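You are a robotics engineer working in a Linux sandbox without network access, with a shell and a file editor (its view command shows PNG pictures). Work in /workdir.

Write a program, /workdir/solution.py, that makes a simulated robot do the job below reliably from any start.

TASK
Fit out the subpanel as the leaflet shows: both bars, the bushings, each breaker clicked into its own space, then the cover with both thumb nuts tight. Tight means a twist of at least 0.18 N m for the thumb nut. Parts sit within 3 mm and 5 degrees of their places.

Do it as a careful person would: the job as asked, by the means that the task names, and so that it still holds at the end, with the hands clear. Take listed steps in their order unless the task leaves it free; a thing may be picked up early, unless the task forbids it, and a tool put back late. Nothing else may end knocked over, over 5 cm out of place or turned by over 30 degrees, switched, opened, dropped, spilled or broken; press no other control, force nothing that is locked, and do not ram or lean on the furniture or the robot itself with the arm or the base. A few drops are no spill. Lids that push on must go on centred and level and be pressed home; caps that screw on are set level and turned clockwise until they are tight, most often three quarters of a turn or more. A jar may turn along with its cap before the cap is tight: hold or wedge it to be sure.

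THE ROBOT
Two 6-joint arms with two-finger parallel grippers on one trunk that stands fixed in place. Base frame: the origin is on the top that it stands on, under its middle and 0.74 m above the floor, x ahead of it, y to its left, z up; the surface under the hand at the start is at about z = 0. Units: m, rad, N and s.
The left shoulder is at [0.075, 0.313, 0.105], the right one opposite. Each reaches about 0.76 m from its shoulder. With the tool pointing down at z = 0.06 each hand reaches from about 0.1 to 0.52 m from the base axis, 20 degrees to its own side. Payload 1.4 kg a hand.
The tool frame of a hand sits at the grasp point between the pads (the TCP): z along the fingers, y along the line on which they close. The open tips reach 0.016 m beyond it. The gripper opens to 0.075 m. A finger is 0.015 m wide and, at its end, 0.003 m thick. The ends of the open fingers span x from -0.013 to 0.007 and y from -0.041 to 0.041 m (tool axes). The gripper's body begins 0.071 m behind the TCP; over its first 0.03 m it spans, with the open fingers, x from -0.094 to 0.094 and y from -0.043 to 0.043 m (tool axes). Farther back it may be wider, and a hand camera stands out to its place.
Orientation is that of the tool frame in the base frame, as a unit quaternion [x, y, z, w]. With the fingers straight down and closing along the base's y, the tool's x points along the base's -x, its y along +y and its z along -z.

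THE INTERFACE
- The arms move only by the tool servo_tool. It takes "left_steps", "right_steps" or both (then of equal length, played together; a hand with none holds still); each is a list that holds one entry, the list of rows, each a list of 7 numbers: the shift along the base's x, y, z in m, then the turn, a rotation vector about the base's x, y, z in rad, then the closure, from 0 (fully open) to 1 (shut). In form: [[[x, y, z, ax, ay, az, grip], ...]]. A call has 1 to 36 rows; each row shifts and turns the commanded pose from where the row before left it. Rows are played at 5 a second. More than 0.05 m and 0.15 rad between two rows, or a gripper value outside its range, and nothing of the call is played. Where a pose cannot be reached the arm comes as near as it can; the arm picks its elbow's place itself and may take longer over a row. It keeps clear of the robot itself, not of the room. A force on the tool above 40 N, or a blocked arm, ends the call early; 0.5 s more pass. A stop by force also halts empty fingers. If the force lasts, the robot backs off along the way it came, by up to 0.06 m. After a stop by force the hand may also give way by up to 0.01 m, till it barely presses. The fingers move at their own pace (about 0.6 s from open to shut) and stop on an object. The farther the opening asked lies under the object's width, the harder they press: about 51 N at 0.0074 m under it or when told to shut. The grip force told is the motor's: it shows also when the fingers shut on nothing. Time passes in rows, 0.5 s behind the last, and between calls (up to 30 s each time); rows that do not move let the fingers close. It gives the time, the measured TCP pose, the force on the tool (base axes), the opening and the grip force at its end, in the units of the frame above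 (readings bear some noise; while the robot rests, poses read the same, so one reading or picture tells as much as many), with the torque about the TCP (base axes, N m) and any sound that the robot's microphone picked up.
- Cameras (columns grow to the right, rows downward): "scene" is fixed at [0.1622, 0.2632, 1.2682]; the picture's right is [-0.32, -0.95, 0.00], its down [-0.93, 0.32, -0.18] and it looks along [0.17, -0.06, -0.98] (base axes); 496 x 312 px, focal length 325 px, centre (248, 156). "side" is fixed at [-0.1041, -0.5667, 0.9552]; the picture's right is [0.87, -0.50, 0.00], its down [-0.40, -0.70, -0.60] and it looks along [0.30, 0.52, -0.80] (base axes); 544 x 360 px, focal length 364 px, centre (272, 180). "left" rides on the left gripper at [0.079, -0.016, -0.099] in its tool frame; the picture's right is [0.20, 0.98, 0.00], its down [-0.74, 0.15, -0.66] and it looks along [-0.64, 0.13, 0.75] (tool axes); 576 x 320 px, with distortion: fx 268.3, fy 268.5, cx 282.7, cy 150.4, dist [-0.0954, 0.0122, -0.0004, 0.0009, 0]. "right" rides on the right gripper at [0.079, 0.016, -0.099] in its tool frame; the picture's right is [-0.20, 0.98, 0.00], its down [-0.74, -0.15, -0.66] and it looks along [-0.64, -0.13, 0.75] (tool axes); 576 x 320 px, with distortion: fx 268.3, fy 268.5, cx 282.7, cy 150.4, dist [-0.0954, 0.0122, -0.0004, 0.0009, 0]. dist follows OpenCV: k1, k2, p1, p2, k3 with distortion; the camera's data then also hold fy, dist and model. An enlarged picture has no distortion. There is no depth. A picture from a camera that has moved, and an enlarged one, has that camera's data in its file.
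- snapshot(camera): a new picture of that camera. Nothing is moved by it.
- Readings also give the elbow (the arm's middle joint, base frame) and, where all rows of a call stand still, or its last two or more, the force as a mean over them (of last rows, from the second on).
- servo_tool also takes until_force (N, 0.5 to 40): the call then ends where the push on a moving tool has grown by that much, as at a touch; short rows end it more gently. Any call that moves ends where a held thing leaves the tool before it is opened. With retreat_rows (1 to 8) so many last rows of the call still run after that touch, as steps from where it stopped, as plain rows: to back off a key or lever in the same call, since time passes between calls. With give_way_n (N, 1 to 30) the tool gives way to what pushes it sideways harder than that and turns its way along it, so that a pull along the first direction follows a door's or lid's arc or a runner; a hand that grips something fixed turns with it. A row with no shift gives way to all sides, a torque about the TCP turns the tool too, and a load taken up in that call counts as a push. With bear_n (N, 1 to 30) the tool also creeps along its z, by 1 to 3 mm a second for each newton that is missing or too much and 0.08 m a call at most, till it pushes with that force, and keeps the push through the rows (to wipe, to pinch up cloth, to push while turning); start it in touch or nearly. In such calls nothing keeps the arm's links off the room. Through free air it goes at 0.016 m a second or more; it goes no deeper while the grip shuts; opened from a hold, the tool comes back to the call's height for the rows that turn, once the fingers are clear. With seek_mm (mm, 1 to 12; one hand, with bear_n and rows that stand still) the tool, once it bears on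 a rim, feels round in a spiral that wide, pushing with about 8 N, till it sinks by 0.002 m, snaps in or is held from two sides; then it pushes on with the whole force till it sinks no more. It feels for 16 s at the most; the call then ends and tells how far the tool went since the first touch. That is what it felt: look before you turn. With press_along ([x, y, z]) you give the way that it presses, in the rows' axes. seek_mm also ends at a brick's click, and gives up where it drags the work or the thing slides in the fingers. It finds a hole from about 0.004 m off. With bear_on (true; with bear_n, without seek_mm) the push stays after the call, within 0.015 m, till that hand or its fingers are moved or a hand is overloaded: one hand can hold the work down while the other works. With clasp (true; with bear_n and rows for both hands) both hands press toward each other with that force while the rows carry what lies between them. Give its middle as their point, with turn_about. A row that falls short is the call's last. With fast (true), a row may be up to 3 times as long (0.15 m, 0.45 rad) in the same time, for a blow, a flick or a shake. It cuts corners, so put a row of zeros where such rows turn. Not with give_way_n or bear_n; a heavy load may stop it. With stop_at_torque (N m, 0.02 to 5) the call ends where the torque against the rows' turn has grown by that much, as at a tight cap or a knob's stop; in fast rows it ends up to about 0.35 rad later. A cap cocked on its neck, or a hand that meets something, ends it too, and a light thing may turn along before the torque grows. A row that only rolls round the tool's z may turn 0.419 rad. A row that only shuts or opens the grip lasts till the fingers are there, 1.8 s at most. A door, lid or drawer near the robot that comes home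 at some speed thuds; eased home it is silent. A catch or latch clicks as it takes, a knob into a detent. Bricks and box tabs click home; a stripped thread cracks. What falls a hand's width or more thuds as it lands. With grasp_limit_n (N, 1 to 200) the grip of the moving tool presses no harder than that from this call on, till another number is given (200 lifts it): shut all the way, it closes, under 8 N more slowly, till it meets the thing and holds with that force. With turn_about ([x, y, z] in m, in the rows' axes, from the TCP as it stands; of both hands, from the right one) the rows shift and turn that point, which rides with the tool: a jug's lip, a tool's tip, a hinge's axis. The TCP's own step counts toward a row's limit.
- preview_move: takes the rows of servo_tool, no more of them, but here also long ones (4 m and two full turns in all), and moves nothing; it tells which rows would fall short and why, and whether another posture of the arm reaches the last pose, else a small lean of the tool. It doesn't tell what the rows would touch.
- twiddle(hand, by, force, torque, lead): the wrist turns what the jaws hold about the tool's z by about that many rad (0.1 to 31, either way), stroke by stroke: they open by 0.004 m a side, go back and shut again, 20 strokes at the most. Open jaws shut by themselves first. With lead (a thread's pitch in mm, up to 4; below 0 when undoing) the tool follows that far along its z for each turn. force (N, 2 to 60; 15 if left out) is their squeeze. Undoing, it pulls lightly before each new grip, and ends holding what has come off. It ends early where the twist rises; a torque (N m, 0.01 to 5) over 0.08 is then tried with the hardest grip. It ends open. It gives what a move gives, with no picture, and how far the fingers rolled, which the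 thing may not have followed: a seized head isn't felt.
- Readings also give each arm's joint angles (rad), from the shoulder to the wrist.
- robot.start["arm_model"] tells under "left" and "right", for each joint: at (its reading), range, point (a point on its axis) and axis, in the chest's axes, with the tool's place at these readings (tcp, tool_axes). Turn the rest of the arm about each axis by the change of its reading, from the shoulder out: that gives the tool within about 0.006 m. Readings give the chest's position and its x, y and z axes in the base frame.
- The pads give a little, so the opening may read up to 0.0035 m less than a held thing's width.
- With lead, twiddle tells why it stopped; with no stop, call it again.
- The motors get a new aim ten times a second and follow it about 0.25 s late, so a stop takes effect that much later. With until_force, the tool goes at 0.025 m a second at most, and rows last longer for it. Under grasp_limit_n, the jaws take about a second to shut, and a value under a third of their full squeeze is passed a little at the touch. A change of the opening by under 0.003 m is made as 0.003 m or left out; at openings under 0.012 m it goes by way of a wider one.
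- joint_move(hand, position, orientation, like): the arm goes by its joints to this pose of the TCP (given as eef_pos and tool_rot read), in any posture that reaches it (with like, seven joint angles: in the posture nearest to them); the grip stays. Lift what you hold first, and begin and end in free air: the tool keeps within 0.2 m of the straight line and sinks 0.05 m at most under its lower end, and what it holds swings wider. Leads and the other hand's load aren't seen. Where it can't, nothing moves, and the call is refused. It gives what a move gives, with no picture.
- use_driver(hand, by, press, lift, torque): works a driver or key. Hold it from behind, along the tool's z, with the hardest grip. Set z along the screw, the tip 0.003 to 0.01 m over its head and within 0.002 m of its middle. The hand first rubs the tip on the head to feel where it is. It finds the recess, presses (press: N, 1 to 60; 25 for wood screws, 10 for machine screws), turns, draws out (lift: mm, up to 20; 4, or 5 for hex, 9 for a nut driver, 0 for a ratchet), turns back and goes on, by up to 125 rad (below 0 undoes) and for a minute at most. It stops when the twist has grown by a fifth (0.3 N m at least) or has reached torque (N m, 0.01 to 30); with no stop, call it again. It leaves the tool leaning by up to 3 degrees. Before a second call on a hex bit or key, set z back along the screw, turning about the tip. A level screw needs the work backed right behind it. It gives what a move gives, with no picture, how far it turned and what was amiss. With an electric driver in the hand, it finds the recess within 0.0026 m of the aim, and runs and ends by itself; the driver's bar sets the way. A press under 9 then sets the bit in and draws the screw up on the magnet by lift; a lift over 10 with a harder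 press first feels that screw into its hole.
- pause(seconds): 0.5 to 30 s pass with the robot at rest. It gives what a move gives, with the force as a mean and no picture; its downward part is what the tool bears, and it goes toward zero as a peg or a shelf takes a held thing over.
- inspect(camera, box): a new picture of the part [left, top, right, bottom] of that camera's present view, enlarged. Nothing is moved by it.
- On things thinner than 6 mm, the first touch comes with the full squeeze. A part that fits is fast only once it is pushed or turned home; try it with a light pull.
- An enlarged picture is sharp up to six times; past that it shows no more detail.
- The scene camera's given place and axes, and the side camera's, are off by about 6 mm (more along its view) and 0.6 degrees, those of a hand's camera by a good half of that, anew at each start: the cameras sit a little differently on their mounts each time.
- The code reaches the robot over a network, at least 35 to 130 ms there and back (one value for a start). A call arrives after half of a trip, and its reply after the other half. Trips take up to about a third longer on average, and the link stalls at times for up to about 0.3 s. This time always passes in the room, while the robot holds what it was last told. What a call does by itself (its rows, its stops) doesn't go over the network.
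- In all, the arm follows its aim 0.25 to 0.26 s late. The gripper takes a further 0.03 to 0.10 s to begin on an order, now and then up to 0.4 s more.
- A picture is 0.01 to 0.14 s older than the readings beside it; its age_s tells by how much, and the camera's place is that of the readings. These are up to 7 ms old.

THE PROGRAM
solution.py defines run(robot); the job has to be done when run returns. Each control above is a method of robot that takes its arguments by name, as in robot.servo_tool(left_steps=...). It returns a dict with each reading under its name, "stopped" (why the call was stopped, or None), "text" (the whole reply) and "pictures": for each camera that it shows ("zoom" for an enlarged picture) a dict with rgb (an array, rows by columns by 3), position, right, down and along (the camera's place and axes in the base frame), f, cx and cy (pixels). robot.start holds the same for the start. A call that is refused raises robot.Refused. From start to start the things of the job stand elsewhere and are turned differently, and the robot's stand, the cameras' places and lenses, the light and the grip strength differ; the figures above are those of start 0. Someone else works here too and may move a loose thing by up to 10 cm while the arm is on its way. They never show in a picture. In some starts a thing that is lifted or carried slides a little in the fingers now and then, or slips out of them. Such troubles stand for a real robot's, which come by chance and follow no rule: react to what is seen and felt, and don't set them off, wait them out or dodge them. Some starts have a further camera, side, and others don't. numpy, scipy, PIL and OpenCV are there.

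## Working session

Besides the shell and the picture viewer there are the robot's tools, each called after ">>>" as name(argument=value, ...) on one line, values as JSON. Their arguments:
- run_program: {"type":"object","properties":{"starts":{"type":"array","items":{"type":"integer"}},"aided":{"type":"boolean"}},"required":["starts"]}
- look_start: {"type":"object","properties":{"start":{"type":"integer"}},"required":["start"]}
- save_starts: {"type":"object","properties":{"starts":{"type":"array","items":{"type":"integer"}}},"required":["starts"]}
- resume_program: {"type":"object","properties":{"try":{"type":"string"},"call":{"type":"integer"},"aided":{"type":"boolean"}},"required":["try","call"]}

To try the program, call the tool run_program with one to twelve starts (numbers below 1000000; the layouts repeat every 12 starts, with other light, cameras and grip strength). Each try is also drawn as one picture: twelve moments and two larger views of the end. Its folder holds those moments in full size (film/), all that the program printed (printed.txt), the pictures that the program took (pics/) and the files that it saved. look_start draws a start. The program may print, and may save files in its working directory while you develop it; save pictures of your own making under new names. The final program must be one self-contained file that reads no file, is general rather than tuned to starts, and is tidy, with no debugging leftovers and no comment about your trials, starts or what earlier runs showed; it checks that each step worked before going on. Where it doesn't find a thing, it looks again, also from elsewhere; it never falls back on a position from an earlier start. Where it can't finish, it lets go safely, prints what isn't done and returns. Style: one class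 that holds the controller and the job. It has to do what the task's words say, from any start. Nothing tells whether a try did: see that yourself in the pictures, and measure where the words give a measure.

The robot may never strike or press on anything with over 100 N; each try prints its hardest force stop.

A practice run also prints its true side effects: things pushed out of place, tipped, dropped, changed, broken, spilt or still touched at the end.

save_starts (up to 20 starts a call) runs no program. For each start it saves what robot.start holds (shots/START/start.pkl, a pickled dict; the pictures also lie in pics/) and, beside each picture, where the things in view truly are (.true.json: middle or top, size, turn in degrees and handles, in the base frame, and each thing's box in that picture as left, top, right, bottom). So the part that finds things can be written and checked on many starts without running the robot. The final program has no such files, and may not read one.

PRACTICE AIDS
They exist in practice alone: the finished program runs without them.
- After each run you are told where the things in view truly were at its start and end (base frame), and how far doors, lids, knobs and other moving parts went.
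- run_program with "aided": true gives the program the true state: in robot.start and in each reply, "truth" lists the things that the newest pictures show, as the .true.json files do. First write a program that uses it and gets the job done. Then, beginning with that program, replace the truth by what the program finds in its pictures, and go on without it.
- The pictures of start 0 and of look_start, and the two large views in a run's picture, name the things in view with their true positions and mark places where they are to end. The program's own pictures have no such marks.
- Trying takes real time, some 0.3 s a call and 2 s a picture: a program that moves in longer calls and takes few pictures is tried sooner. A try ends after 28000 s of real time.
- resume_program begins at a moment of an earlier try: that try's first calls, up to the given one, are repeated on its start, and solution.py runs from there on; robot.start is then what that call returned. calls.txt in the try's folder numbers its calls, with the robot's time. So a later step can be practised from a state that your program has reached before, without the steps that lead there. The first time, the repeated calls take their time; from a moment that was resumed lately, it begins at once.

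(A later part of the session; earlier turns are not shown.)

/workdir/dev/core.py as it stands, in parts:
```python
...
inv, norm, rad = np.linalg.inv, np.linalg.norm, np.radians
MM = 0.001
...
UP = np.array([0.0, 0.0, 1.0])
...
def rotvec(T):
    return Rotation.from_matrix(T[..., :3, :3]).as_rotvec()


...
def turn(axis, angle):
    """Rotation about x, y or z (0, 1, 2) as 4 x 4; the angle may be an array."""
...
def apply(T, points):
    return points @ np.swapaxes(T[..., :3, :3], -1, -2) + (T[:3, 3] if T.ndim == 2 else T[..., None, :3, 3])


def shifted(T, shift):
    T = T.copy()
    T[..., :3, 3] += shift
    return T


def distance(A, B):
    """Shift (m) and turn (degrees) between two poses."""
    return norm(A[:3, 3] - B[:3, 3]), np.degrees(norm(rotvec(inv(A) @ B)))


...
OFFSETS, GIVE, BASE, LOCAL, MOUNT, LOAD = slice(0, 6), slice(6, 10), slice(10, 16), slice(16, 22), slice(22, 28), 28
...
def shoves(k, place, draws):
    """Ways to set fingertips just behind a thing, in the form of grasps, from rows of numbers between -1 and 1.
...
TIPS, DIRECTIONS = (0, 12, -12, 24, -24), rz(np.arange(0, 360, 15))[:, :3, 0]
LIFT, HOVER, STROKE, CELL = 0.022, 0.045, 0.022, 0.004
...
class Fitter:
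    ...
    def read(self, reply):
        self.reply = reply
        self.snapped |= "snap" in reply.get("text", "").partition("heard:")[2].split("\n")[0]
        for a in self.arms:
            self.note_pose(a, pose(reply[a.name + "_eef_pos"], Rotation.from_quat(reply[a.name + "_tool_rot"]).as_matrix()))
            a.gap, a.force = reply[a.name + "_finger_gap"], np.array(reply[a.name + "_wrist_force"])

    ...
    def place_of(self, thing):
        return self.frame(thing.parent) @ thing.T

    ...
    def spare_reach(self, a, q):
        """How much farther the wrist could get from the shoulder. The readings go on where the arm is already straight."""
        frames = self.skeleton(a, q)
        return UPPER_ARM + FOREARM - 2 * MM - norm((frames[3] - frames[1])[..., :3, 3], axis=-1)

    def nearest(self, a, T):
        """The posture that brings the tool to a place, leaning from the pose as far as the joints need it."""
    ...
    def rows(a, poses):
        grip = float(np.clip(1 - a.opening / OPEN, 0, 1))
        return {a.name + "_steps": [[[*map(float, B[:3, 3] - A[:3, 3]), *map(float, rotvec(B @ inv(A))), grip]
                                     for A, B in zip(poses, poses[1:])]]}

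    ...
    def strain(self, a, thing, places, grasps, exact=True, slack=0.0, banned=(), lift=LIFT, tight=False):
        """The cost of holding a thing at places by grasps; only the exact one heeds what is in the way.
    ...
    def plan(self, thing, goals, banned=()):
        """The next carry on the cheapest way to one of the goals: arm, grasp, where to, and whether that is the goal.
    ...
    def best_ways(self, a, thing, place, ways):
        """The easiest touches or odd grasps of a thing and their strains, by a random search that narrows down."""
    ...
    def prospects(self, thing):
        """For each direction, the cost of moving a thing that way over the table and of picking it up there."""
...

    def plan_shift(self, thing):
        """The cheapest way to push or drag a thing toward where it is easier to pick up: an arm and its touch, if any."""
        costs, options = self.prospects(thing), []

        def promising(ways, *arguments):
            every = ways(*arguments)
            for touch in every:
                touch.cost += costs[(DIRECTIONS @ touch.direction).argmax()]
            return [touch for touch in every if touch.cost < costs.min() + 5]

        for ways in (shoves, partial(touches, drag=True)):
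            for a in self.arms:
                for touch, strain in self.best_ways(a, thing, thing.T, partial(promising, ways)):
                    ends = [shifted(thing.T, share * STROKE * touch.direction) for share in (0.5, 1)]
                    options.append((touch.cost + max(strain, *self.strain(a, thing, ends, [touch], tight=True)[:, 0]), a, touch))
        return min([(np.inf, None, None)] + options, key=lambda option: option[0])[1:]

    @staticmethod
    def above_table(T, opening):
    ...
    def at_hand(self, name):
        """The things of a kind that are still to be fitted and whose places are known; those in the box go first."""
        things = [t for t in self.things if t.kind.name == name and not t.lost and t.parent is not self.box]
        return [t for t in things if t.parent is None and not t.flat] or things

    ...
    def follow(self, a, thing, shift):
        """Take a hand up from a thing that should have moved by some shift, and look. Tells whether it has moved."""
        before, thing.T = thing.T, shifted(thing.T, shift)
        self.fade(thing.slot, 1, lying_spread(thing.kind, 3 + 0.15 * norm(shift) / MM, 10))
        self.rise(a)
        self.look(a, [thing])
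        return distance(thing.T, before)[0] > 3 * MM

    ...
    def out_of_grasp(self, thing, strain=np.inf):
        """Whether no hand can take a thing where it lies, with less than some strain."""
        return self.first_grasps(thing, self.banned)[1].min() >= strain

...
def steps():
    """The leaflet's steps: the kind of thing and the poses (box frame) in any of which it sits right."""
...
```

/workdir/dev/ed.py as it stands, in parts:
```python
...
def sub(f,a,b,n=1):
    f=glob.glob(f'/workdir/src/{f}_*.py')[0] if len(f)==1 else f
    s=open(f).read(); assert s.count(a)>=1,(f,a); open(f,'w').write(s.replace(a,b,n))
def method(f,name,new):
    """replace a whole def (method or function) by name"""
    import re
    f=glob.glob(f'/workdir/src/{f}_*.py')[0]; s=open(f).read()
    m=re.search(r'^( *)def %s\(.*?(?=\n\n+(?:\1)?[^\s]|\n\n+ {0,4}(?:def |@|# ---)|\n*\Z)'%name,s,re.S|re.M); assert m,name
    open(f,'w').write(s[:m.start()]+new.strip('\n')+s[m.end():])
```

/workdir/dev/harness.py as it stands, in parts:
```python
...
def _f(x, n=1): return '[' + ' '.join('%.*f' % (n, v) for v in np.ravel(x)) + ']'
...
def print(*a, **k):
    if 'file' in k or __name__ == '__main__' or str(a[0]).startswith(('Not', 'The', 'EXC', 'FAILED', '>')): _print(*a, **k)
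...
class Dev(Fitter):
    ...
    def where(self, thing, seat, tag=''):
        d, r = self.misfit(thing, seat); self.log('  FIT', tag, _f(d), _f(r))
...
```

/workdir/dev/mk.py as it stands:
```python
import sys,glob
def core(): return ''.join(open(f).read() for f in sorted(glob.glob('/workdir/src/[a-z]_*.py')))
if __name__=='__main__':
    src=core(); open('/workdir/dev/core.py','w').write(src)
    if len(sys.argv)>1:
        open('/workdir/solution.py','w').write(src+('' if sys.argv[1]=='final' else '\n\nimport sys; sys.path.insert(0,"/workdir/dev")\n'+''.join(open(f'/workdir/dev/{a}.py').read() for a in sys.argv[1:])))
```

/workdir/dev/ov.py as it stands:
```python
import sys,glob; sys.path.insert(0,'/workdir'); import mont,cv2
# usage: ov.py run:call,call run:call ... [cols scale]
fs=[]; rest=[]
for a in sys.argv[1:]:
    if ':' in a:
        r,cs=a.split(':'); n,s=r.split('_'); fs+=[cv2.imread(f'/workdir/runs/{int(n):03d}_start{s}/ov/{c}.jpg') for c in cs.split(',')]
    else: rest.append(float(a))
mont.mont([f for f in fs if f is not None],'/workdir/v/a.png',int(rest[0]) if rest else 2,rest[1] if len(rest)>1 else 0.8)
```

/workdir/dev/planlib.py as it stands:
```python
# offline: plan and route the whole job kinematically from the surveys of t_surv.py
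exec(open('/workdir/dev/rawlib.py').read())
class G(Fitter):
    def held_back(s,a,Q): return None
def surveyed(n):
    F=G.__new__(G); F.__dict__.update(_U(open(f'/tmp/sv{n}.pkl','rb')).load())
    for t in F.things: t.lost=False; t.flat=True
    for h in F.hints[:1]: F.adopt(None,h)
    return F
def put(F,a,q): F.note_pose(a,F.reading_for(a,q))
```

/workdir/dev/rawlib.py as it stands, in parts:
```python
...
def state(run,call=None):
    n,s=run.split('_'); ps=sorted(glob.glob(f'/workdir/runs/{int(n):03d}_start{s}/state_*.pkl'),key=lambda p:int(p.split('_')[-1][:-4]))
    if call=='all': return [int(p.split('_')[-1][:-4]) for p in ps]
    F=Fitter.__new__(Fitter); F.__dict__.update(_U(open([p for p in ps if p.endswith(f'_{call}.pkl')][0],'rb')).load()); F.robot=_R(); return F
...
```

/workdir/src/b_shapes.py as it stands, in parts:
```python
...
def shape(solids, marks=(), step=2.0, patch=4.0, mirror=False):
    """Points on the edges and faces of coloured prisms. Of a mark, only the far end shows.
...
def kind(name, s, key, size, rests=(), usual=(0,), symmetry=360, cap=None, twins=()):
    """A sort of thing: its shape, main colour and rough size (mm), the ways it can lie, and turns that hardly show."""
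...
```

```bash
cd /workdir/dev; export OMP_NUM_THREADS=1 OPENBLAS_NUM_THREADS=1; grep -E "STEP|TAKE|PUT|POKE|DRAG|TROUBLE|ADOPT|CAL" /workdir/runs/059_start328/log.txt | cut -c1-170 | head -24; cat /workdir/src/e_body.py | sed -n 150,356p
```

```text
   0     0 STEP finding the things
   9     0   ADOPT leaflet [618 -292 0] up [0.0 0.0 1.0] score 2.65
   9     0   ADOPT cover [356 98 11] up [0.1 0.0 1.0] score 2.08
   9     0   ADOPT carton [619 -781 -0] up [-0.0 0.0 1.0] score 2.00
   9     0   ADOPT yellow breaker [137 -820 12] up [0.0 -1.0 -0.0] score 2.06
   9     0   ADOPT white breaker [310 -831 12] up [-0.0 -1.0 -0.0] score 2.22
   9     0   ADOPT white breaker [151 -635 12] up [-0.0 -1.0 -0.0] score 2.06
   9     0   ADOPT yellow breaker [311 -688 12] up [-0.0 -1.0 -0.0] score 2.23
   9     0   ADOPT blue breaker [410 -446 12] up [0.0 -1.0 -0.0] score 2.25
   9     0   ADOPT yellow breaker [207 -453 12] up [0.0 -1.0 0.0] score 2.32
   9     0   ADOPT bushing [294 -515 -0] up [-0.0 -0.0 1.0] score 2.34
   9     0   ADOPT bushing [398 -209 -0] up [-0.0 -0.0 1.0] score 2.23
   9     0   ADOPT ground bar [564 22 -0] up [-0.0 0.0 1.0] score 1.98
   9     0   ADOPT nut [68 -634 0] up [-0.0 -0.0 1.0] score 2.31
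   9     0   ADOPT nut [387 -556 -0] up [0.0 -0.0 1.0] score 2.19
  20    26   ADOPT box [238 -286 0] up [0.0 0.0 1.0] score 2.21
  20    26   ADOPT bushing [458 -363 -0] up [0.0 -0.0 1.0] score 2.36
  43   102   ADOPT orange breaker [70 -466 25] up [-0.0 -1.0 -0.0] score 2.00
  98   168   ADOPT neutral bar [478 208 -0] up [-0.0 0.0 1.0] score 2.03
  98   168 STEP getting at the things
  98   168 STEP fitting the neutral bar
 108   186 TAKE neutral bar left axis 1  lean 30 [477 208 -0]
 143   226 STEP fitting the ground bar
 154   238 TAKE ground bar right axis 1 odd lean 29 [572 4 -0]

def from_guard(hand, gaps, frames, theirs):
    """How far an arm stays from where the robot would hold it back, by its frames and the other arm's as they read."""
    bars = placed(guarded_hand(hand) + GUARDED_ARM, frames)
    points = np.stack([a + t * (b - a) for a, b, _ in bars for t in np.linspace(0, 1, 5)], 1)
    points[:, :30] += np.repeat([1, -1], 15)[:, None] * (frames[7][:, :3, 1] * (OPEN - np.asarray(gaps))[..., None] / 2)[:, None]
    radii, n = np.repeat([radius for *_, radius in bars], 5), -5 * len(GUARDED_ARM)
    feet = np.min([norm(np.maximum(np.abs(points - plate[:3, 3] - 0.031 * UP) - [0.028, 0.096, 0.018], 0), axis=-1)
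                   for plate in (frames[0], theirs[0])], 0) - 0.021
    others = from_capsules(points, placed(GUARDED, theirs) + placed(GUARDED_POLE, [np.eye(4)]))
    return np.minimum((from_capsules(points[:, :n], placed(GUARDED[:2], frames)) - radii[:n]).min(1),
                      (np.minimum(feet, others) - radii).min(1))


def as_room(leeway):
    """The guard is only known to some millimetres, and coming up against it does no harm."""
    return np.maximum(0.4 * (leeway + 4 * MM), leeway - 8 * MM)


def way_out(T):
    """The shift, one unit high, by which open fingers come off a thing: upward along their pads."""
    up = UP - T[..., 2:3, 1] * T[..., :3, 1]
    return up / np.maximum(up[..., 2:], 0.5)


# ---------------------------------------------------------------- ways to hold things

OPEN, SPARE = 0.075, 10 * MM


def grasps_of(s, axis, width, aim, depth, limits, rolls, towards=2, cost=0.0, steepest=-1):
    """Grasps (tool poses in a thing's frame) that close along one of its axes, rolled about that axis.

    Unrolled, the fingers come down the axis named by towards. Their tips lie some depth beyond the aim and
    within the limits (mm). Grasps rolled no more than steepest also serve to fit the thing into its place.
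    """
    closing, found = np.eye(3)[axis], []
    tip, opened = np.array([(-7, 0, 16), (5, 0, 16)]) * MM, finger_points(width * MM + SPARE, 2 * MM)
    for roll in rolls:
        for y in (closing, -closing):
            z = rot(closing * rad(roll)) @ -np.eye(3)[towards]
            G = pose(np.zeros(3), np.c_[np.cross(y, z), y, z])
            G = shifted(G, np.array(aim) * MM - apply(G, np.array([-2.5, 0, 16 - depth]) * MM))
            low, high = np.array(limits[0]) * MM - apply(G, tip).min(0), np.array(limits[1]) * MM - apply(G, tip).max(0)
            G = shifted(G, np.where(low > high, (low + high) / 2, np.clip(0, low, high)))
            for lift in np.arange(0, 4, 0.5):
                if from_solids(s.solids, s.hulls, apply(mm(z=lift) @ G, opened), 0.01).min() > 3.2 * MM:
                    G = mm(z=lift) @ G
                    found.append(NS(G=G, pick=G, width=width * MM, opening=width * MM + SPARE, axis=axis, odd=False,
                                    cost=cost + 0.08 * lift, fitting=(roll / 50) ** 2 if abs(roll) <= steepest else np.inf))
                    break
    return found


def ways_to_hold(k):
    s, upright, around = k.shape, range(-60, 61, 10), range(-180, 180, 20)
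    half, both_ways = s.corners[:, 1].max() / MM, [*upright, 135, 180, 225]
    if k.family == "breaker":
        sides = [roll for roll in range(-180, 180, 15) if abs(abs(roll) - 90) <= 45]
        return (grasps_of(s, 0, 40, (0, 0, 55), 6, [(0, 3.5 - half, 49.5), (0, half - 3.5, 70)], range(-120, 121, 6), steepest=18)
                + grasps_of(s, 1, 2 * half, (0, 0, 36), 4, [(-34, 0, 3), (34, 0, 44)], range(-120, 121, 20), cost=0.1)
                + [g for x in (-29, 29) for g in grasps_of(s, 2, 46, (x, 0, 23), 6, [(-36, 3.5 - half, 23), (36, half - 3.5, 23)],
                                                          sides, towards=0, cost=0.5)])
    if k.family == "bar":
        return (grasps_of(s, 1, 14, (0, 0, 7.5), 5, [(-40, 0, 3), (40, 0, 12)], both_ways, steepest=30)
                + grasps_of(s, 2, 15, (0, 0, 7.5), 4, [(-40, -4, 7.5), (40, 4, 7.5)], range(-180, 180, 15), towards=1, cost=0.3)
                + [g for x in (-1, 1) for g in grasps_of(s, 1, 14, (34 * x, 0, 7.5), 5, [(-44, 0, 3), (44, 0, 12)], (20 * x, 33 * x), cost=0.6)])
    if k.family == "bushing":
        return (grasps_of(s, 1, 16, (0, 0, 13), 7, [(-13, 0, 4), (13, 0, 22)], sorted({*upright, *around}), steepest=40)
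                + grasps_of(s, 0, 32, (0, 0, 20), 4, [(0, -5, 14), (0, 5, 23)], range(-180, 180, 5), cost=0.3, steepest=50))
    if k.family == "nut":
        one = grasps_of(s, 1, 25.4, (0, 0, 8), 4, [(-9, 0, 4), (9, 0, 11)], sorted({*upright, *around}), steepest=0)
        for g in one:
            g.G[:2, 3] *= np.isinf(g.fitting)
        return [NS(**{**vars(g), "G": rz(yaw) @ g.G, "pick": rz(yaw) @ g.G}) for yaw in range(0, 180, 30) for g in one]
    return grasps_of(s, 0, 8, (-14, 0, 13), 8, [(-14, -25, 5.5), (-14, 25, 20)], upright, steepest=30)


def grips_of(k):
    """The blocks of a thing that fingers can close on: axis, and least and greatest x, y and z (mm)."""
    half = k.shape.corners[:, 1].max() / MM
    return {"breaker": [(0, (-20, -half, 46), (20, half, 60)), (1, (-37, -half, 0), (37, half, 46)),
                        (2, (20, -half, 0), (37, half, 46)), (2, (-37, -half, 0), (-20, half, 46)),
                        (2, (-20, -half, 0), (2, half, 60))],
            "bar": [(axis, (-45, -7, 0), (45, 7, 15)) for axis in (1, 2)],
            "bushing": [(axis, (-16, -8, 0), (16, 8, 26)) for axis in range(3)],
            "nut": [(1, (-6, -12.7, 3), (6, 12.7, 15)), (2, (-9, -9, 0), (9, 9, 15))],
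            "cover": [(0, (-18, -30, 2), (-10, 30, 22))]}[k.family]


def axes_of(y, z):
    """Poses at the origin, by their y and z axes."""
    T = np.tile(np.eye(4), (len(y), 1, 1))
    T[:, :3, :3] = np.stack([np.cross(y, z), y, z], -1)
    return T


def touches(k, place, draws, drag=False):
    """Ways to set fingertips on the top of a thing, in the form of grasps, from rows of numbers between -1 and 1.

    A row tells where on the top, how the tool leans and is turned, whether the shut tips or one open finger touch, and
    the way to drag. For that the tips stand behind the middle and point a little ahead, or else the thing would tip.
    """
    s, found = k.shape, []
    top = apply(place, s.spot[s.facing @ place[2, :3] > 0.5])
    top = top[top[:, 2] > top[:, 2].max() - 2 * MM]
    for mode, (opening, sides) in enumerate(((OPEN, (-1,)), (0.0, (-1, 1)), (OPEN, (1,)))):
        rows = draws[np.digitize(draws[:, 5], (-0.33, 0.33)) == mode]
        directions = turn(2, 3.5 * rows[:, 6])[:, :3, 0]
        best = top.mean(0) - drag * np.minimum(0.7 * ((top.mean(0) - top) @ directions.T).max(0), 8 * MM)[:, None] * directions
        wanted = best[:, :2] + rows[:, :2] * np.ptp(top, axis=0)[:2] / 2
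        spots = top[norm(wanted[:, None] - top[:, :2], axis=2).argmin(1)]
        spots += (best - spots) * (0.6 if k.name == "nut" else 0.3)
        tools = turn(0, rows[:, 2]) @ turn(1, rows[:, 3]) @ DOWN @ turn(2, 3.5 * rows[:, 4])
        tips = apply(tools, np.vstack([finger(side, opening, 0, 1) for side in sides]))
        weights = np.exp(-(tips @ (UP + 0.25 * drag * directions)[..., None]) / MM)
        tools[:, :3, 3] = spots - (weights * tips).sum(1) / weights.sum(1)
        points = apply(tools, np.vstack([finger(side, opening) for side in (-1, 1)]))
        points[points[..., 2] > top[0, 2] - 1.5 * MM] += UP
        free = clearance([(s, place, 0)], points, np.zeros(points.shape[1]), 0.01) > 6 * MM if len(rows) else []
        costs = 2 * (2 + tools[:, 2, 2]) + (norm(spots - best, axis=1) / (0.005 if drag else 0.015)) ** 2 + 5 * opening \
            + 5 * drag * np.maximum(0.1 - (tools[:, :3, 2] * directions).sum(1), 0)
        found += [NS(G=G, pick=G, opening=opening, direction=direction, cost=cost, draw=row, on_top=True)
                  for G, direction, cost, row in zip(inv(place) @ tools[free], directions[free], costs[free], rows[free])]
    return found


def shoves(k, place, draws):
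    """Ways to set fingertips just behind a thing, in the form of grasps, from rows of numbers between -1 and 1.

    A row tells how high up, how the tool leans and is turned, which finger pushes, toward where, and how far the hand is open.
    """
    corners, centre = apply(place, k.shape.corners), apply(place, k.shape.centre)
    bottom, top, fingers = corners[:, 2].min(), corners[:, 2].max(), finger_points(1e-6, 3 * MM)
    heights = bottom + 9 * MM + draws[:, 0].clip(0) * max(top - bottom - 14 * MM, 0)
    fingers = fingers[fingers[:, 2] > -0.04]
    openings, directions = (OPEN * (0.6 + 0.8 * draws[:, 7])).clip(0, OPEN), turn(2, 3.5 * draws[:, 6])[:, :3, 0]
    tools = turn(0, draws[:, 2]) @ turn(1, draws[:, 3]) @ DOWN @ turn(2, 3.5 * draws[:, 4])
    points = apply(tools, fingers + np.sign(fingers) * [0, 0.5, 0] * openings[:, None, None])
    pushing = (fingers[:, 1] * draws[:, 5:6] > 0) | (openings[:, None] == 0)
    tools[:, 2, 3] = heights - np.where(pushing, points[..., 2], np.inf).min(1)
    ahead = np.where(pushing & (points[..., 2] + tools[:, 2:3, 3] < top + MM), np.einsum("npi,ni->np", points, directions), -np.inf)
    weights = np.exp((ahead - ahead.max(1, keepdims=True)) / (2 * MM))[..., None]
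    front = (weights * points).sum(1) / weights.sum(1)
    back = ((corners - centre) @ directions.T).min(0) - 3.5 * MM - ahead.max(1) + (front * directions).sum(1)
    tools[:, :2, 3] = (centre + back[:, None] * directions - front)[:, :2]
    points += tools[:, None, :3, 3]
    free = (points[..., 2].min(1) > 3 * MM) & (clearance([(k.shape, place, 0)], points, np.zeros(len(fingers)), 0.01) > 2 * MM)
    costs = 1 + tools[:, 2, 2] + 20 * (heights - bottom)
    return [NS(G=G, pick=G, opening=openings[i], direction=directions[i], cost=costs[i], draw=draws[i], on_top=False)
            for i, G in zip(np.flatnonzero(free), inv(place) @ tools[free])]


def pokes(bar, k, place, direction):
    """Poses of a bar that slants down over a thing, with its end behind it and ready to draw it in a direction."""
    corners, found = apply(place, k.shape.corners), []
    for slant in (45, 52, 60):
        T = turn(2, np.arctan2(direction[1], direction[0])) @ ry(-slant)
        T = shifted(T, (5 * MM - apply(T, bar.shape.corners)[:, 2].min()) * UP + apply(place, k.shape.centre) * [1, 1, 0])
        edges = apply(T, bar.shape.edge)
        front = (edges[edges[:, 2] < corners[:, 2].max() + MM] @ direction).max()
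        found.append(shifted(T, ((corners @ direction).min() - front - 4 * MM) * direction))
    return found


def odd_grasps(k, place, draws):
    """Grasps for a thing that lies awkwardly, from rows of numbers between -1 and 1. Askew fingers square it up.

    A row tells where on a face, how the tool leans, how it is skewed, and which block of the thing it closes on.
    """
    found, blocks = [], [(*grip, flip) for grip in grips_of(k) for flip in (-1, 1) if abs(place[2, grip[0]]) < 0.8]
    pad = np.array([(x, 0, z) for z in np.arange(15.3, -12, -1.5) for x in np.arange(4.3, -7 - 0.75 * (16 - z), -2)]) * MM
    fingers = finger_points(1e-6, 3 * MM)
    fingers = fingers[fingers[:, 2] > -0.04]
    for n, (axis, low, high, flip) in enumerate(blocks):
        rows = draws[np.digitize(draws[:, 5], np.linspace(-1, 1, len(blocks) + 1)[1:-1]) == n]
        low, high = np.array(low) * MM, np.array(high) * MM
        width, thin = high[axis] - low[axis], high[axis] - low[axis] < 0.017
        spin = turn(2, rows[:, 6] * np.pi / 2 * (k.family == "nut" and axis == 1))
        z = -(turn(0, rows[:, 2]) @ turn(1, rows[:, 3]))[:, :3, 2]
        y = flip * (turn(2, rows[:, 4] * (0.8 if thin else 0.4)) @ place @ spin)[:, :3, axis]
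        y = np.cross(z, np.cross(UP, y))
        G = inv(place @ spin) @ axes_of(y / norm(y, axis=1)[:, None], z)
        aim = (low + high) / 2 + np.insert(rows[:, :2], axis, 0, 1) * (high - low) / 2
        G[:, :3, 3] = aim - G[:, :3, :3] @ [-0.001, 0, 0.016]
        askew, areas = np.arccos(np.abs(G[:, axis, 1]).clip(0.3, 1)), []
        for side in (-1, 1):
            points = apply(G, pad) + side * G[:, None, :3, 1] * (width / 2 / np.cos(askew))[:, None, None]
            areas.append(3 * np.delete((points > low) & (points < high), axis, -1).all(-1).sum(1))
        area = np.min(areas, 0)
        opening = np.minimum(width / np.cos(askew) + 0.018 * np.tan(askew) + (8 + 3 * rows[:, 7]) * MM, OPEN)
        i = np.flatnonzero((area > 25) & (askew < rad(50 if thin else 35)))
        points = apply(spin[i] @ G[i], fingers + np.sign(fingers) * [0, 0.5, 0] * opening[i, None, None])
        room = clearance([(k.shape, np.eye(4), 0)], points, np.zeros(len(fingers)), 0.01) if len(i) else np.zeros(0)
        cost = 1 + (askew[i] / rad(25 if thin else 15)) ** 2 + 60 / area[i] + 10 * norm(aim[i] - k.shape.centre, axis=1) \
            + 4 * np.exp(-room / (1.2 * MM))
        for j, c in zip(i[room > 1.5 * MM], cost[room > 1.5 * MM]):
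            swing = np.cross(G[j, :3, 1], np.eye(3)[axis] * np.sign(G[j, axis, 1])) / np.sinc(askew[j] / np.pi)
            found.append(NS(G=spin[j] @ about(aim[j], np.r_[0, 0, 0, swing]) @ G[j], pick=spin[j] @ G[j], width=width,
                            opening=opening[j], axis=axis, odd=True, cost=c, fitting=np.inf, draw=rows[j]))
    return found


for each in KINDS.values():
    each.grasps = ways_to_hold(each) if each.name not in ("box", "leaflet", "carton") else []
    skin = np.vstack([each.shape.edge, each.shape.spot])
    each.skin = np.vstack([each.shape.corners[::1 + len(each.shape.corners) // 50], skin[::1 + len(skin) // 110]])
```

```bash
cd /workdir/dev; export OMP_NUM_THREADS=1 OPENBLAS_NUM_THREADS=1; grep -E "STEP|TAKE|PUT|POKE|DRAG|TROUBLE|ADOPT|CAL" /workdir/runs/059_start328/log.txt | cut -c1-170 | sed -n 24,50p;  cat > x15.py <<'E'
exec(open('/workdir/dev/planlib.py').read())
F=state('59_328',143); F.__class__=G; F.rng=np.random.default_rng(0); F.banned=[]
for a in F.arms: print(a.name,_f(a.base[:3,3]/MM), _f(np.degrees(F.x[a.slot][OFFSETS])))
for t in F.things:
    if t.kind.name in('leaflet','ground bar','box'): print(t.kind.name,_f(F.place_of(t)[:3,3]/MM,0),_f(np.degrees(rotvec(F.place_of(t))),0))
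th=F.at_hand('ground bar')[0]; S=steps()
for xy in [None,(570,-49),(597,-65),(620,20),(660,20),(600,80)]:
    if xy: th.T=th.T.copy(); th.T[:2,3]=np.array(xy)*MM
    t=time.time(); c=F.plan(th,[F.box.T@s for s in S[1][1]]); print(xy,c and (c.arm.name,c.grasp.axis,c.grasp.odd,round(c.cost,2),_f(c.place[:3,3]/MM,0),_f(np.degrees(np.arccos(-(th.T@c.grasp.pick)[2,2]))),_f(np.degrees(F.nearest(c.arm,th.T@c.grasp.pick)),0),_f(F.spare_reach(c.arm,F.nearest(c.arm,th.T@c.grasp.pick))/MM)),'%.1f'%(time.time()-t))
    if not c:
        a,touch=F.plan_shift(th); print('   shift',a and (a.name,touch.on_top,_f(touch.direction,2),round(touch.cost,2)))
E
python3 x15.py
```

```text
 154   238 TAKE ground bar right axis 1 odd lean 29 [572 4 -0]
 158   256 !! TROUBLE fitting the ground bar RuntimeError('the ground bar is not where it was')
 160   259 !! TROUBLE fitting the ground bar RuntimeError('the right arm was held up on its way: stopped in row 4 (right hand): the force on the tool passed its limit at 
 171   269   ADOPT ground bar [569 -48 -0] up [-0.0 -0.0 1.0] score 1.93
 171   269 TAKE ground bar left axis 1 odd lean 28 [569 -48 -0]
 176   284 TAKE ground bar left axis 1 odd lean 34 [573 -50 -0]
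 179   289 !! TROUBLE fitting the ground bar RuntimeError('the ground bar is not where it was')
 191   300 TAKE ground bar left axis 1 odd lean 22 [571 -49 -0]
 193   312 !! TROUBLE fitting the ground bar RuntimeError('the left arm was held up on its way: stopped in row 36 (left hand): the force on the tool passed its limit at 4
 204   321 TAKE ground bar right axis 1 odd lean 24 [570 -49 -0]
 209   348 !! TROUBLE fitting the ground bar RuntimeError('the ground bar is not where it was')
 221   359 TAKE ground bar left axis 1 odd lean 27 [570 -49 -0]
 225   373 !! TROUBLE fitting the ground bar RuntimeError('the ground bar is not where it was')
 237   384 TAKE ground bar left axis 1 odd lean 23 [570 -49 -0]
 252   409 !! TROUBLE fitting the ground bar RuntimeError('the fingers did not close on the ground bar')
 267   430   ADOPT ground bar [593 -64 -0] up [-0.0 -0.0 1.0] score 1.79
 271   437 DRAG ground bar left side [594 -64 0] [-0.2 -1.0 0.0] z [0.50 -0.29 -0.82] open 0 cost 7.06
 287   471   DRAGGED True [598 -64 -0] False true-err [3 5 1] tilt 0
 287   471 DRAG ground bar left side [598 -64 -0] [-0.2 -1.0 0.0] z [0.55 -0.31 -0.77] open 0 cost 7.13
 297   488   DRAGGED True [598 -65 -0] False true-err [3 4 1] tilt 0
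 297   488 DRAG ground bar left side [598 -65 -0] [-0.3 -1.0 0.0] z [0.50 -0.41 -0.76] open 0 cost 7.15
 311   508   DRAGGED True [597 -65 0] False true-err [2 4 1] tilt 0
 311   508 DRAG ground bar left side [597 -65 0] [-0.2 -1.0 0.0] z [0.54 -0.39 -0.75] open 0 cost 7.15
 325   528   DRAGGED True [599 -66 -0] False true-err [4 3 1] tilt 0
 325   528 DRAG ground bar left side [599 -66 -0] [-0.2 -1.0 0.0] z [0.43 -0.47 -0.77] open 0 cost 7.14
 340   549   DRAGGED True [597 -65 -0] False true-err [2 4 1] tilt 0
 340   549 DRAG ground bar left side [597 -65 -0] [0.1 -1.0 0.0] z [0.45 -0.38 -0.81] open 0 cost 7.15
left [77.4 304.2 -5.1] [-0.5 -0.1 -0.3 4.1 -0.7 0.2]
right [83.8 -294.3 -2.9] [0.6 0.3 0.5 4.1 0.6 -5.2]
leaflet [618 -292 0] [0 0 5]
ground bar [572 4 -0] [-0 0 48]
box [244 -298 0] [-0 -0 0]
None ('right', 1, True, np.float64(5.24), '[420 -118 0]', '[34.3]', '[33 49 63 34 -0 -15]', '[25.6]') 5.2
(570, -49) None 1.0
   shift None
(597, -65) None 0.8
   shift None
(620, 20) ('right', 1, True, np.float64(5.97), '[420 -118 0]', '[44.7]', '[32 50 68 19 5 -10]', '[34.1]') 3.0
(660, 20) ('right', 1, True, np.float64(7.56), '[420 -118 0]', '[47.6]', '[32 54 62 20 15 1]', '[22.9]') 1.0
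(600, 80) ('right', 1, True, np.float64(5.01), '[420 -118 0]', '[44.3]', '[33 53 61 23 -11 -10]', '[21.7]') 5.2
```

```bash
cd /workdir/dev; export OMP_NUM_THREADS=1 OPENBLAS_NUM_THREADS=1; grep -E "PIC" /workdir/runs/059_start328/log.txt | awk '$1>140 && $1<270' | cut -c1-120 | head -40; grep -n -A12 "leaflet" /workdir/src/b_shapes.py | head -50; ls /workdir/runs/059_start328 | head -20
```

```text
 143   226 PIC left f 228
 154   238 PIC scene f 1029
 158   256 PIC right f 228
 171   269 PIC scene f 1029
 175   284 PIC left f 228
 176   284 PIC left f 523
 179   289 PIC left f 228
 191   300 PIC scene f 1029
 204   321 PIC scene f 1029
 209   348 PIC right f 228
 221   359 PIC scene f 1029
 225   373 PIC left f 228
 237   384 PIC scene f 1029
 241   398 PIC left f 228
 242   398 PIC left f 501
 264   419 PIC scene f 1029
 267   430 PIC right f 228
 269   434 PIC right f 228
158:def leaflet_shape():
159-    return shape([(prism([(1, -96), (264, 42), (263, 44), (0, 92), (0, -94)], -210, 210, 1), "any")], step=8.0, patch=22.0)
160-
161-
162-def carton_shape():
163-    return shape([(block(-45, 45, -65, 65, 0, 70), "brown")], step=4.0, patch=12.0)
164-
165-
166-def resting(s, turned):
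167-    """The pose of a shape that lies on the table, turned so, with its middle over the origin."""
168-    corners = apply(turned, s.corners)
169-    return shifted(turned, -np.r_[apply(turned, s.centre)[:2], corners[:, 2].min()])
170-
--
208:    kind("leaflet", leaflet_shape(), "white", 260),
209-    kind("carton", carton_shape(), "brown", 100, symmetry=180),
210-    *[kind(colour + " breaker", breaker_shape(colour, poles), "dark", 50, SIDES, (1, 2), cap=colour, twins=[rz(180)])
211-      for colour, poles in (("orange", 2), ("yellow", 1), ("blue", 1), ("white", 1))],
212-    kind("bushing", bushing_shape(), "red", 22, SIDES, symmetry=180, twins=[rx(180), ry(90), ry(-90)]),
213-    kind("ground bar", bar_shape("brass"), "brass", 30, SIDES, symmetry=180, twins=[rx(90), rx(180), rx(-90)]),
214-    kind("neutral bar", bar_shape("grey"), "grey", 30, SIDES, symmetry=180, twins=[rx(90), rx(180), rx(-90)]),
215-    kind("nut", nut_shape(), "grey", 22, (rx(90), rx(180)), symmetry=1, twins=[rx(180)])]}
216-MASS = {"cover": 0.5, "breaker": 0.12, "bar": 0.1}
217-SLAB = shape([(block(-95, 95, -145, 145, 0, RIM), "grey")], step=50, patch=50)
calls.txt
film
film.png
log.txt
moves.pkl
ov
pics
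printed.txt
raw
solution.py
state_1086.pkl
state_1161.pkl
state_1194.pkl
state_1231.pkl
state_1285.pkl
state_1340.pkl
state_1394.pkl
state_143.pkl
state_1446.pkl
state_1496.pkl
```

```bash
cd /workdir/dev; export OMP_NUM_THREADS=1 OPENBLAS_NUM_THREADS=1; python3 ov.py 59_328:171 1 0.6; python3 -c "
import cv2; print(cv2.imread('/workdir/v/a.png').shape)"
```

```text
(562, 893, 3)
```

View /workdir/v/a.png

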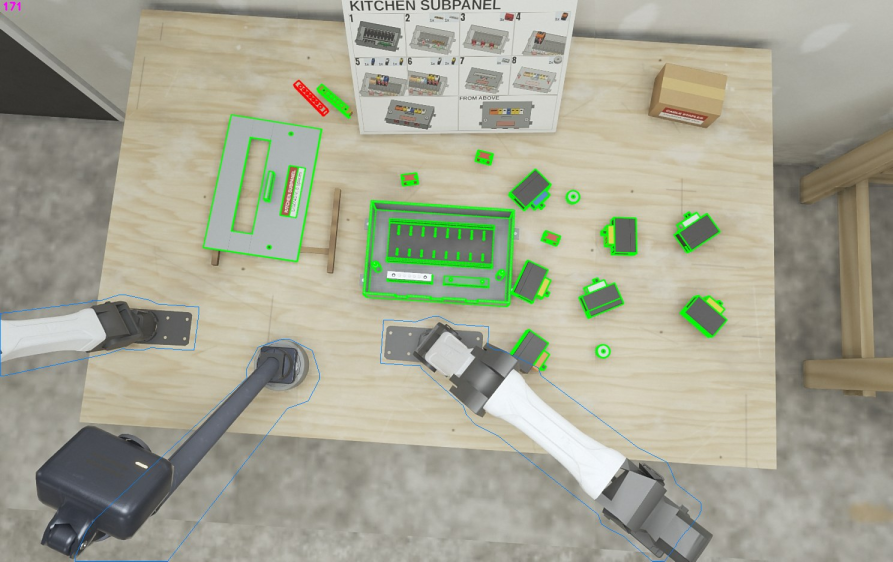

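```bash
cd /workdir/dev; export OMP_NUM_THREADS=1 OPENBLAS_NUM_THREADS=1; grep -n "STROKE\b.*=\|DIRECTIONS.*=\|^HOVER\|LIFT.*=.*0\.\|BYSTANDERS *=" ../src/*.py | head; cat > x15.py <<'E'
exec(open('/workdir/dev/planlib.py').read())
F=state('59_328',143); F.__class__=G; F.rng=np.random.default_rng(0); F.banned=[]
th=F.at_hand('ground bar')[0]; S=steps()
for t in F.things:
    if t.kind.name=='leaflet': t.T=t.T
th.T=th.T.copy(); th.T[:2,3]=np.array((570,-49))*MM
c=F.prospects(th)
for d,x in zip(DIRECTIONS,c): print(_f(d[:2],2),'%.1f'%x,end='; ')
print()
for ways in (shoves, partial(touches, drag=True)):
    for a in F.arms:
        r=F.best_ways(a,th,th.T,ways)
        print(a.name,len(r),[( _f(t.direction[:2],1),'%.1f %.1f'%(t.cost,s)) for t,s in r[:6]])
E
python3 x15.py
```

```text
../src/f_sense.py:10:BYSTANDERS = {"leaflet": 10 * MM, "carton": 8 * MM}
../src/f_sense.py:11:TIPS, DIRECTIONS = (0, 12, -12, 24, -24), rz(np.arange(0, 360, 15))[:, :3, 0]
../src/f_sense.py:12:LIFT, HOVER, STROKE, CELL = 0.022, 0.045, 0.022, 0.004
[1.00 0.00] inf; [0.97 0.26] 19.1; [0.87 0.50] 12.7; [0.71 0.71] 9.9; [0.50 0.87] 8.6; [0.26 0.97] 7.9; [0.00 1.00] 3.7; [-0.26 0.97] 4.5; [-0.50 0.87] 9.9; [-0.71 0.71] 8.3; [-0.87 0.50] 10.0; [-0.97 0.26] 9.3; [-1.00 0.00] 17.2; [-0.97 -0.26] inf; [-0.87 -0.50] inf; [-0.71 -0.71] inf; [-0.50 -0.87] inf; [-0.26 -0.97] inf; [-0.00 -1.00] inf; [0.26 -0.97] inf; [0.50 -0.87] inf; [0.71 -0.71] inf; [0.87 -0.50] inf; [0.97 -0.26] inf; 
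left 30 [('[0.3 -1.0]', '0.3 0.1'), ('[0.2 -1.0]', '0.3 0.0'), ('[1.0 -0.2]', '0.3 0.1'), ('[0.2 -1.0]', '0.3 0.0'), ('[0.0 -1.0]', '0.3 0.0'), ('[1.0 -0.2]', '0.3 0.0')]
right 30 [('[1.0 0.0]', '0.2 0.0'), ('[1.0 0.1]', '0.2 0.0'), ('[1.0 0.0]', '0.2 0.0'), ('[1.0 0.1]', '0.2 0.0'), ('[1.0 -0.1]', '0.2 0.1'), ('[1.0 -0.1]', '0.2 0.0')]
left 30 [('[0.0 -1.0]', '2.3 0.0'), ('[0.1 -1.0]', '2.3 0.1'), ('[-0.1 -1.0]', '2.3 0.0'), ('[0.1 -1.0]', '2.3 0.0'), ('[0.2 -1.0]', '2.3 0.1'), ('[0.1 -1.0]', '2.4 0.0')]
right 30 [('[1.0 0.0]', '2.1 0.1'), ('[1.0 0.2]', '2.2 0.1'), ('[1.0 0.0]', '2.2 0.1'), ('[0.8 -0.6]', '2.3 0.0'), ('[0.2 -1.0]', '2.3 0.0'), ('[1.0 0.0]', '2.3 0.0')]
```

```bash
cd /workdir/dev; export OMP_NUM_THREADS=1 OPENBLAS_NUM_THREADS=1; cat > x15.py <<'E'
exec(open('/workdir/dev/planlib.py').read())
F=state('59_328',143); F.__class__=G; F.rng=np.random.default_rng(0); F.banned=[]
thing=th=F.at_hand('ground bar')[0]; S=steps(); self=F
th.T=th.T.copy(); th.T[:2,3]=np.array((570,-49))*MM
costs=F.prospects(th)
def promising(ways, *arguments):
    every = ways(*arguments)
    for touch in every:
        touch.cost += costs[(DIRECTIONS @ touch.direction).argmax()]
    r=[touch for touch in every if touch.cost < costs.min() + 5]; print('   ',len(every),len(r)); return r
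for ways in (shoves, partial(touches, drag=True)):
    for a in F.arms:
        r=F.best_ways(a,th,th.T,partial(promising,ways))
        print(a.name,len(r))
        for touch,s in r[:4]:
            ends = [shifted(thing.T, share * STROKE * touch.direction) for share in (0.5, 1)]
            print(_f(touch.direction[:2],1),'%.1f %.1f'%(touch.cost,s),self.strain(a, thing, ends, [touch], tight=True)[:, 0],_f((th.T@touch.G)[:3,2],2))
E
python3 x15.py
```

```text
    3825 482
left 0
    3814 476
right 0
    5503 51
left 0
    5505 68
right 0
```

```bash
cd /workdir/dev; cat fish.py; cat fs.sh; wc -l phys.py pushlib.py
```

```text
exec(open('/workdir/dev/phys.py').read())
class Sim(Fitter):
    NOISE=1.0
    def held_back(s,a,Q): return None
    def say(s,*a): s.story.append(' '.join(map(str,a)))
    def sync(s,a):
        s.note_pose(a,s.w.tool()); a.gap=s.w.gap(); a.force=-s.w.force
    def play(s,a,poses,origin=None,until_force=40,bear_n=0,**o):
        if s.active is not a: s.active=a; s.w.teleport(a.read,a.gap)
        s.w.d.ctrl[:]=a.opening/2; D=np.eye(4) if origin is None else s.w.aim@inv(origin); stop=None
        if origin is None: s.w.aim=a.read
        for T in poses:
            if s.w.run(0.2,shifted(D@T,-bear_n/3000*UP),40 if bear_n else until_force): stop='force'; break
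        s.w.run(0.6 if abs(a.opening-a.gap)>0.002 else 0.15); s.sync(a); return stop
    def travel(s,a,goal,opening=None,alone=False,onward=()):
        if not alone: b=s.other(a); s.note_pose(b,forward(b.base,s.parking(b)))
        if opening is not None and not a.held: a.opening=a.gap=opening
        way=s.route(a,goal,a.gap,onward)
        pk=s.w.peak
        if a.held:
            for T in forward(a.base,way)[2::3]: s.w.run(0.06,T); s.w.peak=pk
            s.w.run(0.3,forward(a.base,goal)); s.w.run(0.2); s.sync(a); s.w.peak=pk
        else: s.active=a; s.w.teleport(forward(a.base,goal),a.gap); s.sync(a)
    def picture(s,*a): return None
    def at_hand(s,n): return [s.it]
    def put_down(s,a,p): s.say('>'+_f(p[2,:3],0).replace(' ','').replace('-0','0')); super().put_down(a,p)
    def tell_from_twins(s,v,t): return False
    def seen(s):
        t=s.it; T=s.w.thing(); T=about(apply(T,t.kind.shape.centre),s.NOISE*s.luck.normal(size=6)*np.r_[0.001,0.001,0.0012,[rad(2)]*3]*(0.3 if t.parent else 1))@T
        t.flat=t.parent is None and s.on_table(t.kind,s.w.thing()); t.T=inv(s.frame(t.parent))@(settled(t.kind,T) if t.flat else T); t.lost=False
    def look(s,a,first=()): a is not s.scene and a.held or s.seen()
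    def observe(s,v,t): s.seen()
    def look_at_load(s,a,v=None):
        if not s.holds(a): raise RuntimeError('left the fingers')
        before=a.held.T; s.seen(); d=distance(before,a.held.T); s.worst=max(s.worst,d[1]); d[1]>12 and s.say('turned%.0f'%d[1])
    def plan(s,*a,**k):
        if time.process_time()-s.t0>LIM: raise TimeoutError
        return super().plan(*a,**k)
    def take(s,a,t,g):
        s.say('take%d%s'%(g.axis,'o'*g.odd)+('/%.1f'%g.cost)*g.odd); return super().take(a,t,g)
    def shift(s,t):
        r=super().shift(t); s.say('drag' if r else 'nodrag'); return r
    def aim_anew(s,a): a.astray=False
def setup(layout,step,T,seed=0):
    F=Sim.__new__(Sim); F.__dict__.update(_U(open(f'/tmp/sv{layout}.pkl','rb')).load()); F.rng=np.random.default_rng(seed); F.luck=np.random.default_rng(seed); F.story=[]; F.t0=time.process_time(); F.active=None; F.worst=0; F.robot=_R(); F.banned=[]; F.busy=True
    F.x[:]=0; F.troubled=True
    for t in F.things: t.flat=True
    for a in F.arms: a.base=a.plate; a.astray=False; a.q=None; F.note_pose(a,forward(a.plate,F.parking(a)))
    F.box.T=pose(F.box.T[:3,3]*[1,1,0]); S=steps(); k=KINDS[S[step][0]]
    for n,seats in S[:step+1]:
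        t=next((t for t in F.loose() if t.kind.name==n),None) or F.adopt(None,NS(kind=KINDS[n],T=np.eye(4))); t.lost=False; t.seat=seats[0]; F.hand_over(t,F.box,F.box.T@seats[0],spread(*[1]*6))
    F.it=t; F.hand_over(t,None,F.box.T@T,spread(*[1]*6)); F.w=World(scene(step,F.box.T),k,F.box.T@T); F.w.teleport(pose([0,0,1]),OPEN); F.w.run(0.3); F.seen(); F.seats=S[step][1]
    return F
def fish(F,tries=8):
    for n in range(tries):
        try:
            if n: F.recover(); F.seen()
            a,seat=F.fetch(F.it.kind.name,F.seats); return n
        except TimeoutError: break
        except RuntimeError as e:
            F.say('!'+str(e).replace('the ','').replace(F.it.kind.name,'')[:22].strip().replace(' ','_'))
            if len(F.story)>3 and len(set(F.story[-4::2]))==1 and 'no_way' in F.story[-1] and 'no_way' in F.story[-3]: break
LIM=int(os.environ.get('LIM',60))
BR=[i for i in range(240) if 5<=i%20<19]; BU=[i for i in range(240) if 2<=i%20<5]; BA=[i for i in range(240) if i%20<2]
falls=pickle.load(open('/workdir/dev/falls.pkl','rb'))
def table_case(i):
    rng=np.random.default_rng(i); step=[0,2,3,13,13,4,1,7][i%8]; k=KINDS[steps()[step][0]]; F=setup([0,2,5,8,11,4,1][i%7],step,mm(z=3000),i); sp,_=F.free_spots(F.it); sp=sp[norm(sp-F.box.T[:3,3],axis=1)<0.4]
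    return step,inv(F.box.T)@shifted(rz(rng.uniform(0,360))@k.rests[rng.integers(1,len(k.rests))],sp[rng.integers(len(sp))]+MM*UP)
def one(i):
    step,T=falls[i] if i<1000 else table_case(i); F=setup([0,2,5,8,11,4,1][i%7],step,T,i); t=time.process_time(); F.w.peak=0; r=fish(F); k=F.it.kind
    return r,'%3d L%d %s%d %s up%s %s F%.0f %.0fs: '%(i,[0,2,5,8,11,4,1][i%7],_short(k),step,_f(apply(T,k.shape.centre)/MM,0),_f(T[2,:3]),'FAIL' if r is None else r,F.w.peak,time.process_time()-t)+' '.join(F.story)
if sys.argv[0].endswith('fish.py'):
    from multiprocessing import Pool
    ids=eval(sys.argv[1]); R=Pool(2).map(one,ids,1); open('/tmp/fish.txt','w').write('\n'.join(l for r,l in R)+'\n')
    print('failed',sum(r is None for r,l in R),'of',len(R),'retries',sum(r or 0 for r,l in R),[i for i,(r,l) in zip(ids,R) if r is None])
grep "${1:-.}" /tmp/fish.txt | sed 's/nodrag !no_way_was_found_to_fe/NOWAY/g; s/!fingers_did_not_close/!miss/g; s/![a-z]*_hand_was_held_up:*/!held/g; s/![a-z]*_arm_finds_no_cle[a]*/!route/g; s/take/t/g; s/-0\.0/0/g; s/0\.0/0/g' | cut -c1-${W:-130}
  51 phys.py
  23 pushlib.py
  74 total
```

```bash
cd /workdir/dev; export OMP_NUM_THREADS=1 OPENBLAS_NUM_THREADS=1; cat ed.py; cat > e6.py <<'E'
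from ed import *
sub('e','''def touches(k, place, draws, drag=False):
    """Ways to set fingertips on the top of a thing, in the form of grasps, from rows of numbers between -1 and 1.

    A row tells where on the top, how the tool leans and is turned, whether the shut tips or one open finger touch, and
    the way to drag. For that the tips stand behind the middle and point a little ahead, or else the thing would tip.
    """
    s, found = k.shape, []
''','''def drawn(choices, draws):
    """The choices that numbers between -1 and 1 stand for."""
    return choices[np.digitize(draws, np.linspace(-1, 1, len(choices) + 1)[1:-1])]


def touches(k, place, draws, toward=np.zeros((1, 3))):
    """Ways to set fingertips on the top of a thing, in the form of grasps, from rows of numbers between -1 and 1.

    A row tells where on the top, how the tool leans and is turned, whether the shut tips or one open finger touch, and toward
    where to drag, if at all. For that the tips stand behind the middle and point a little ahead, or else the thing would tip.
    """
    s, found, drag = k.shape, [], toward.any()
''')
sub('e','''        rows = draws[np.digitize(draws[:, 5], (-0.33, 0.33)) == mode]
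        directions = turn(2, 3.5 * rows[:, 6])[:, :3, 0]
        best = top.mean(0) - drag * np.minimum(0.7 * ((top.mean(0) - top) @ directions.T).max(0), 8 * MM)[:, None] * directions
        wanted = best[:, :2] + rows[:, :2] * np.ptp(top, axis=0)[:2] / 2
''','''        rows = draws[drawn(np.arange(3), draws[:, 5]) == mode]
        directions = drawn(toward, rows[:, 6])
        best = top.mean(0) - np.minimum(0.7 * ((top.mean(0) - top) @ directions.T).max(0), 8 * MM)[:, None] * directions
        wanted = best[:, :2] + rows[:, :2] ** (3 if drag else 1) * np.ptp(top, axis=0)[:2] / 2
''')
sub('e','(UP + 0.25 * drag * directions)','(UP + 0.25 * directions)')
sub('e','def shoves(k, place, draws):','def shoves(k, place, draws, toward):')
sub('e','''turn(2, 3.5 * draws[:, 6])[:, :3, 0]
    tools = turn(0, draws''','''drawn(toward, draws[:, 6])
    tools = turn(0, draws''')
sub('e','''    back = ((corners - centre) @ directions.T).min(0) - 3.5 * MM - ahead.max(1) + (front * directions).sum(1)
''','''    outline = apply(place, k.shape.edge) - centre
    rear = np.where(np.abs(outline @ np.cross(UP, toward).T) < 8 * MM, outline @ toward.T, 0).min(0)
    back = drawn(rear, draws[:, 6]) - 3.5 * MM - ahead.max(1) + (front * directions).sum(1)
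''')
sub('e','rows = draws[np.digitize(draws[:, 5], np.linspace(-1, 1, len(blocks) + 1)[1:-1]) == n]','rows = draws[drawn(np.arange(len(blocks)), draws[:, 5]) == n]')
method('g','plan_shift','''    def plan_shift(self, thing):
        """The cheapest way to push or drag a thing toward where it is easier to pick up: an arm and its touch, if any."""
        costs, options = self.prospects(thing), [(12, None, None)]
        costs = costs - costs.min() if np.isfinite(costs.min()) else costs

        def promising(ways, *arguments):
            every = ways(*arguments, DIRECTIONS[costs < 3])
            for touch in every:
                touch.cost += costs[(DIRECTIONS @ touch.direction).argmax()]
            return every

        for ways in (shoves, touches) if costs.min() < 3 else ():
            for a in self.arms:
                for touch, strain in self.best_ways(a, thing, thing.T, partial(promising, ways)):
                    ends = [shifted(thing.T, share * STROKE * touch.direction) for share in (0.5, 1)]
                    options.append((touch.cost + max(strain, *self.strain(a, thing, ends, [touch], tight=True)[:, 0]), a, touch))
        return min(options, key=lambda option: option[0])[1:]
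''')
sub('h','return distance(thing.T, before)[0] > 3 * MM','return (thing.T - before)[:3, 3] @ shift > max(3 * MM, 0.3 * norm(shift)) * norm(shift)')
E
python3 e6.py && python3 mk.py harness full sab; cat > x15.py <<'E'
exec(open('/workdir/dev/planlib.py').read())
F=state('59_328',143); F.__class__=G; F.rng=np.random.default_rng(0); F.banned=[]
thing=th=F.at_hand('ground bar')[0]; S=steps(); self=F
for xy in [(570,-49),(597,-65),(600,-40),(680,20),(700,60)]:
    th.T=th.T.copy(); th.T[:2,3]=np.array(xy)*MM; t=time.time()
    a,touch=F.plan_shift(th); print(xy,F.out_of_grasp(th),'shift',a and (a.name,touch.on_top,_f(touch.direction,2),round(touch.cost,2),_f((th.T@touch.G)[:3,2],2)),'%.1f'%(time.time()-t))
E
python3 x15.py
```

```text
import glob
def sub(f,a,b,n=1):
    f=glob.glob(f'/workdir/src/{f}_*.py')[0] if len(f)==1 else f
    s=open(f).read(); assert s.count(a)>=1,(f,a); open(f,'w').write(s.replace(a,b,n))
def method(f,name,new):
    """replace a whole def (method or function) by name"""
    import re
    f=glob.glob(f'/workdir/src/{f}_*.py')[0]; s=open(f).read()
    m=re.search(r'^( *)def %s\(.*?(?=\n\n+(?:\1)?[^\s]|\n\n+ {0,4}(?:def |@|# ---)|\n*\Z)'%name,s,re.S|re.M); assert m,name
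    open(f,'w').write(s[:m.start()]+new.strip('\n')+s[m.end():])
(570, -49) False shift ('right', True, '[0.00 1.00 0.00]', np.float64(2.37), '[0.45 0.07 -0.89]') 6.8
(597, -65) True shift ('right', True, '[-0.26 0.97 0.00]', np.float64(5.04), '[0.71 -0.05 -0.70]') 6.2
(600, -40) True shift ('left', False, '[-0.50 0.87 0.00]', np.float64(0.94), '[0.57 -0.42 -0.71]') 7.6
(680, 20) True shift ('left', False, '[-0.97 0.26 0.00]', np.float64(0.6), '[0.63 -0.52 -0.58]') 6.2
(700, 60) True shift ('left', False, '[-0.87 0.50 0.00]', np.float64(0.6), '[0.66 -0.46 -0.59]') 6.9
```

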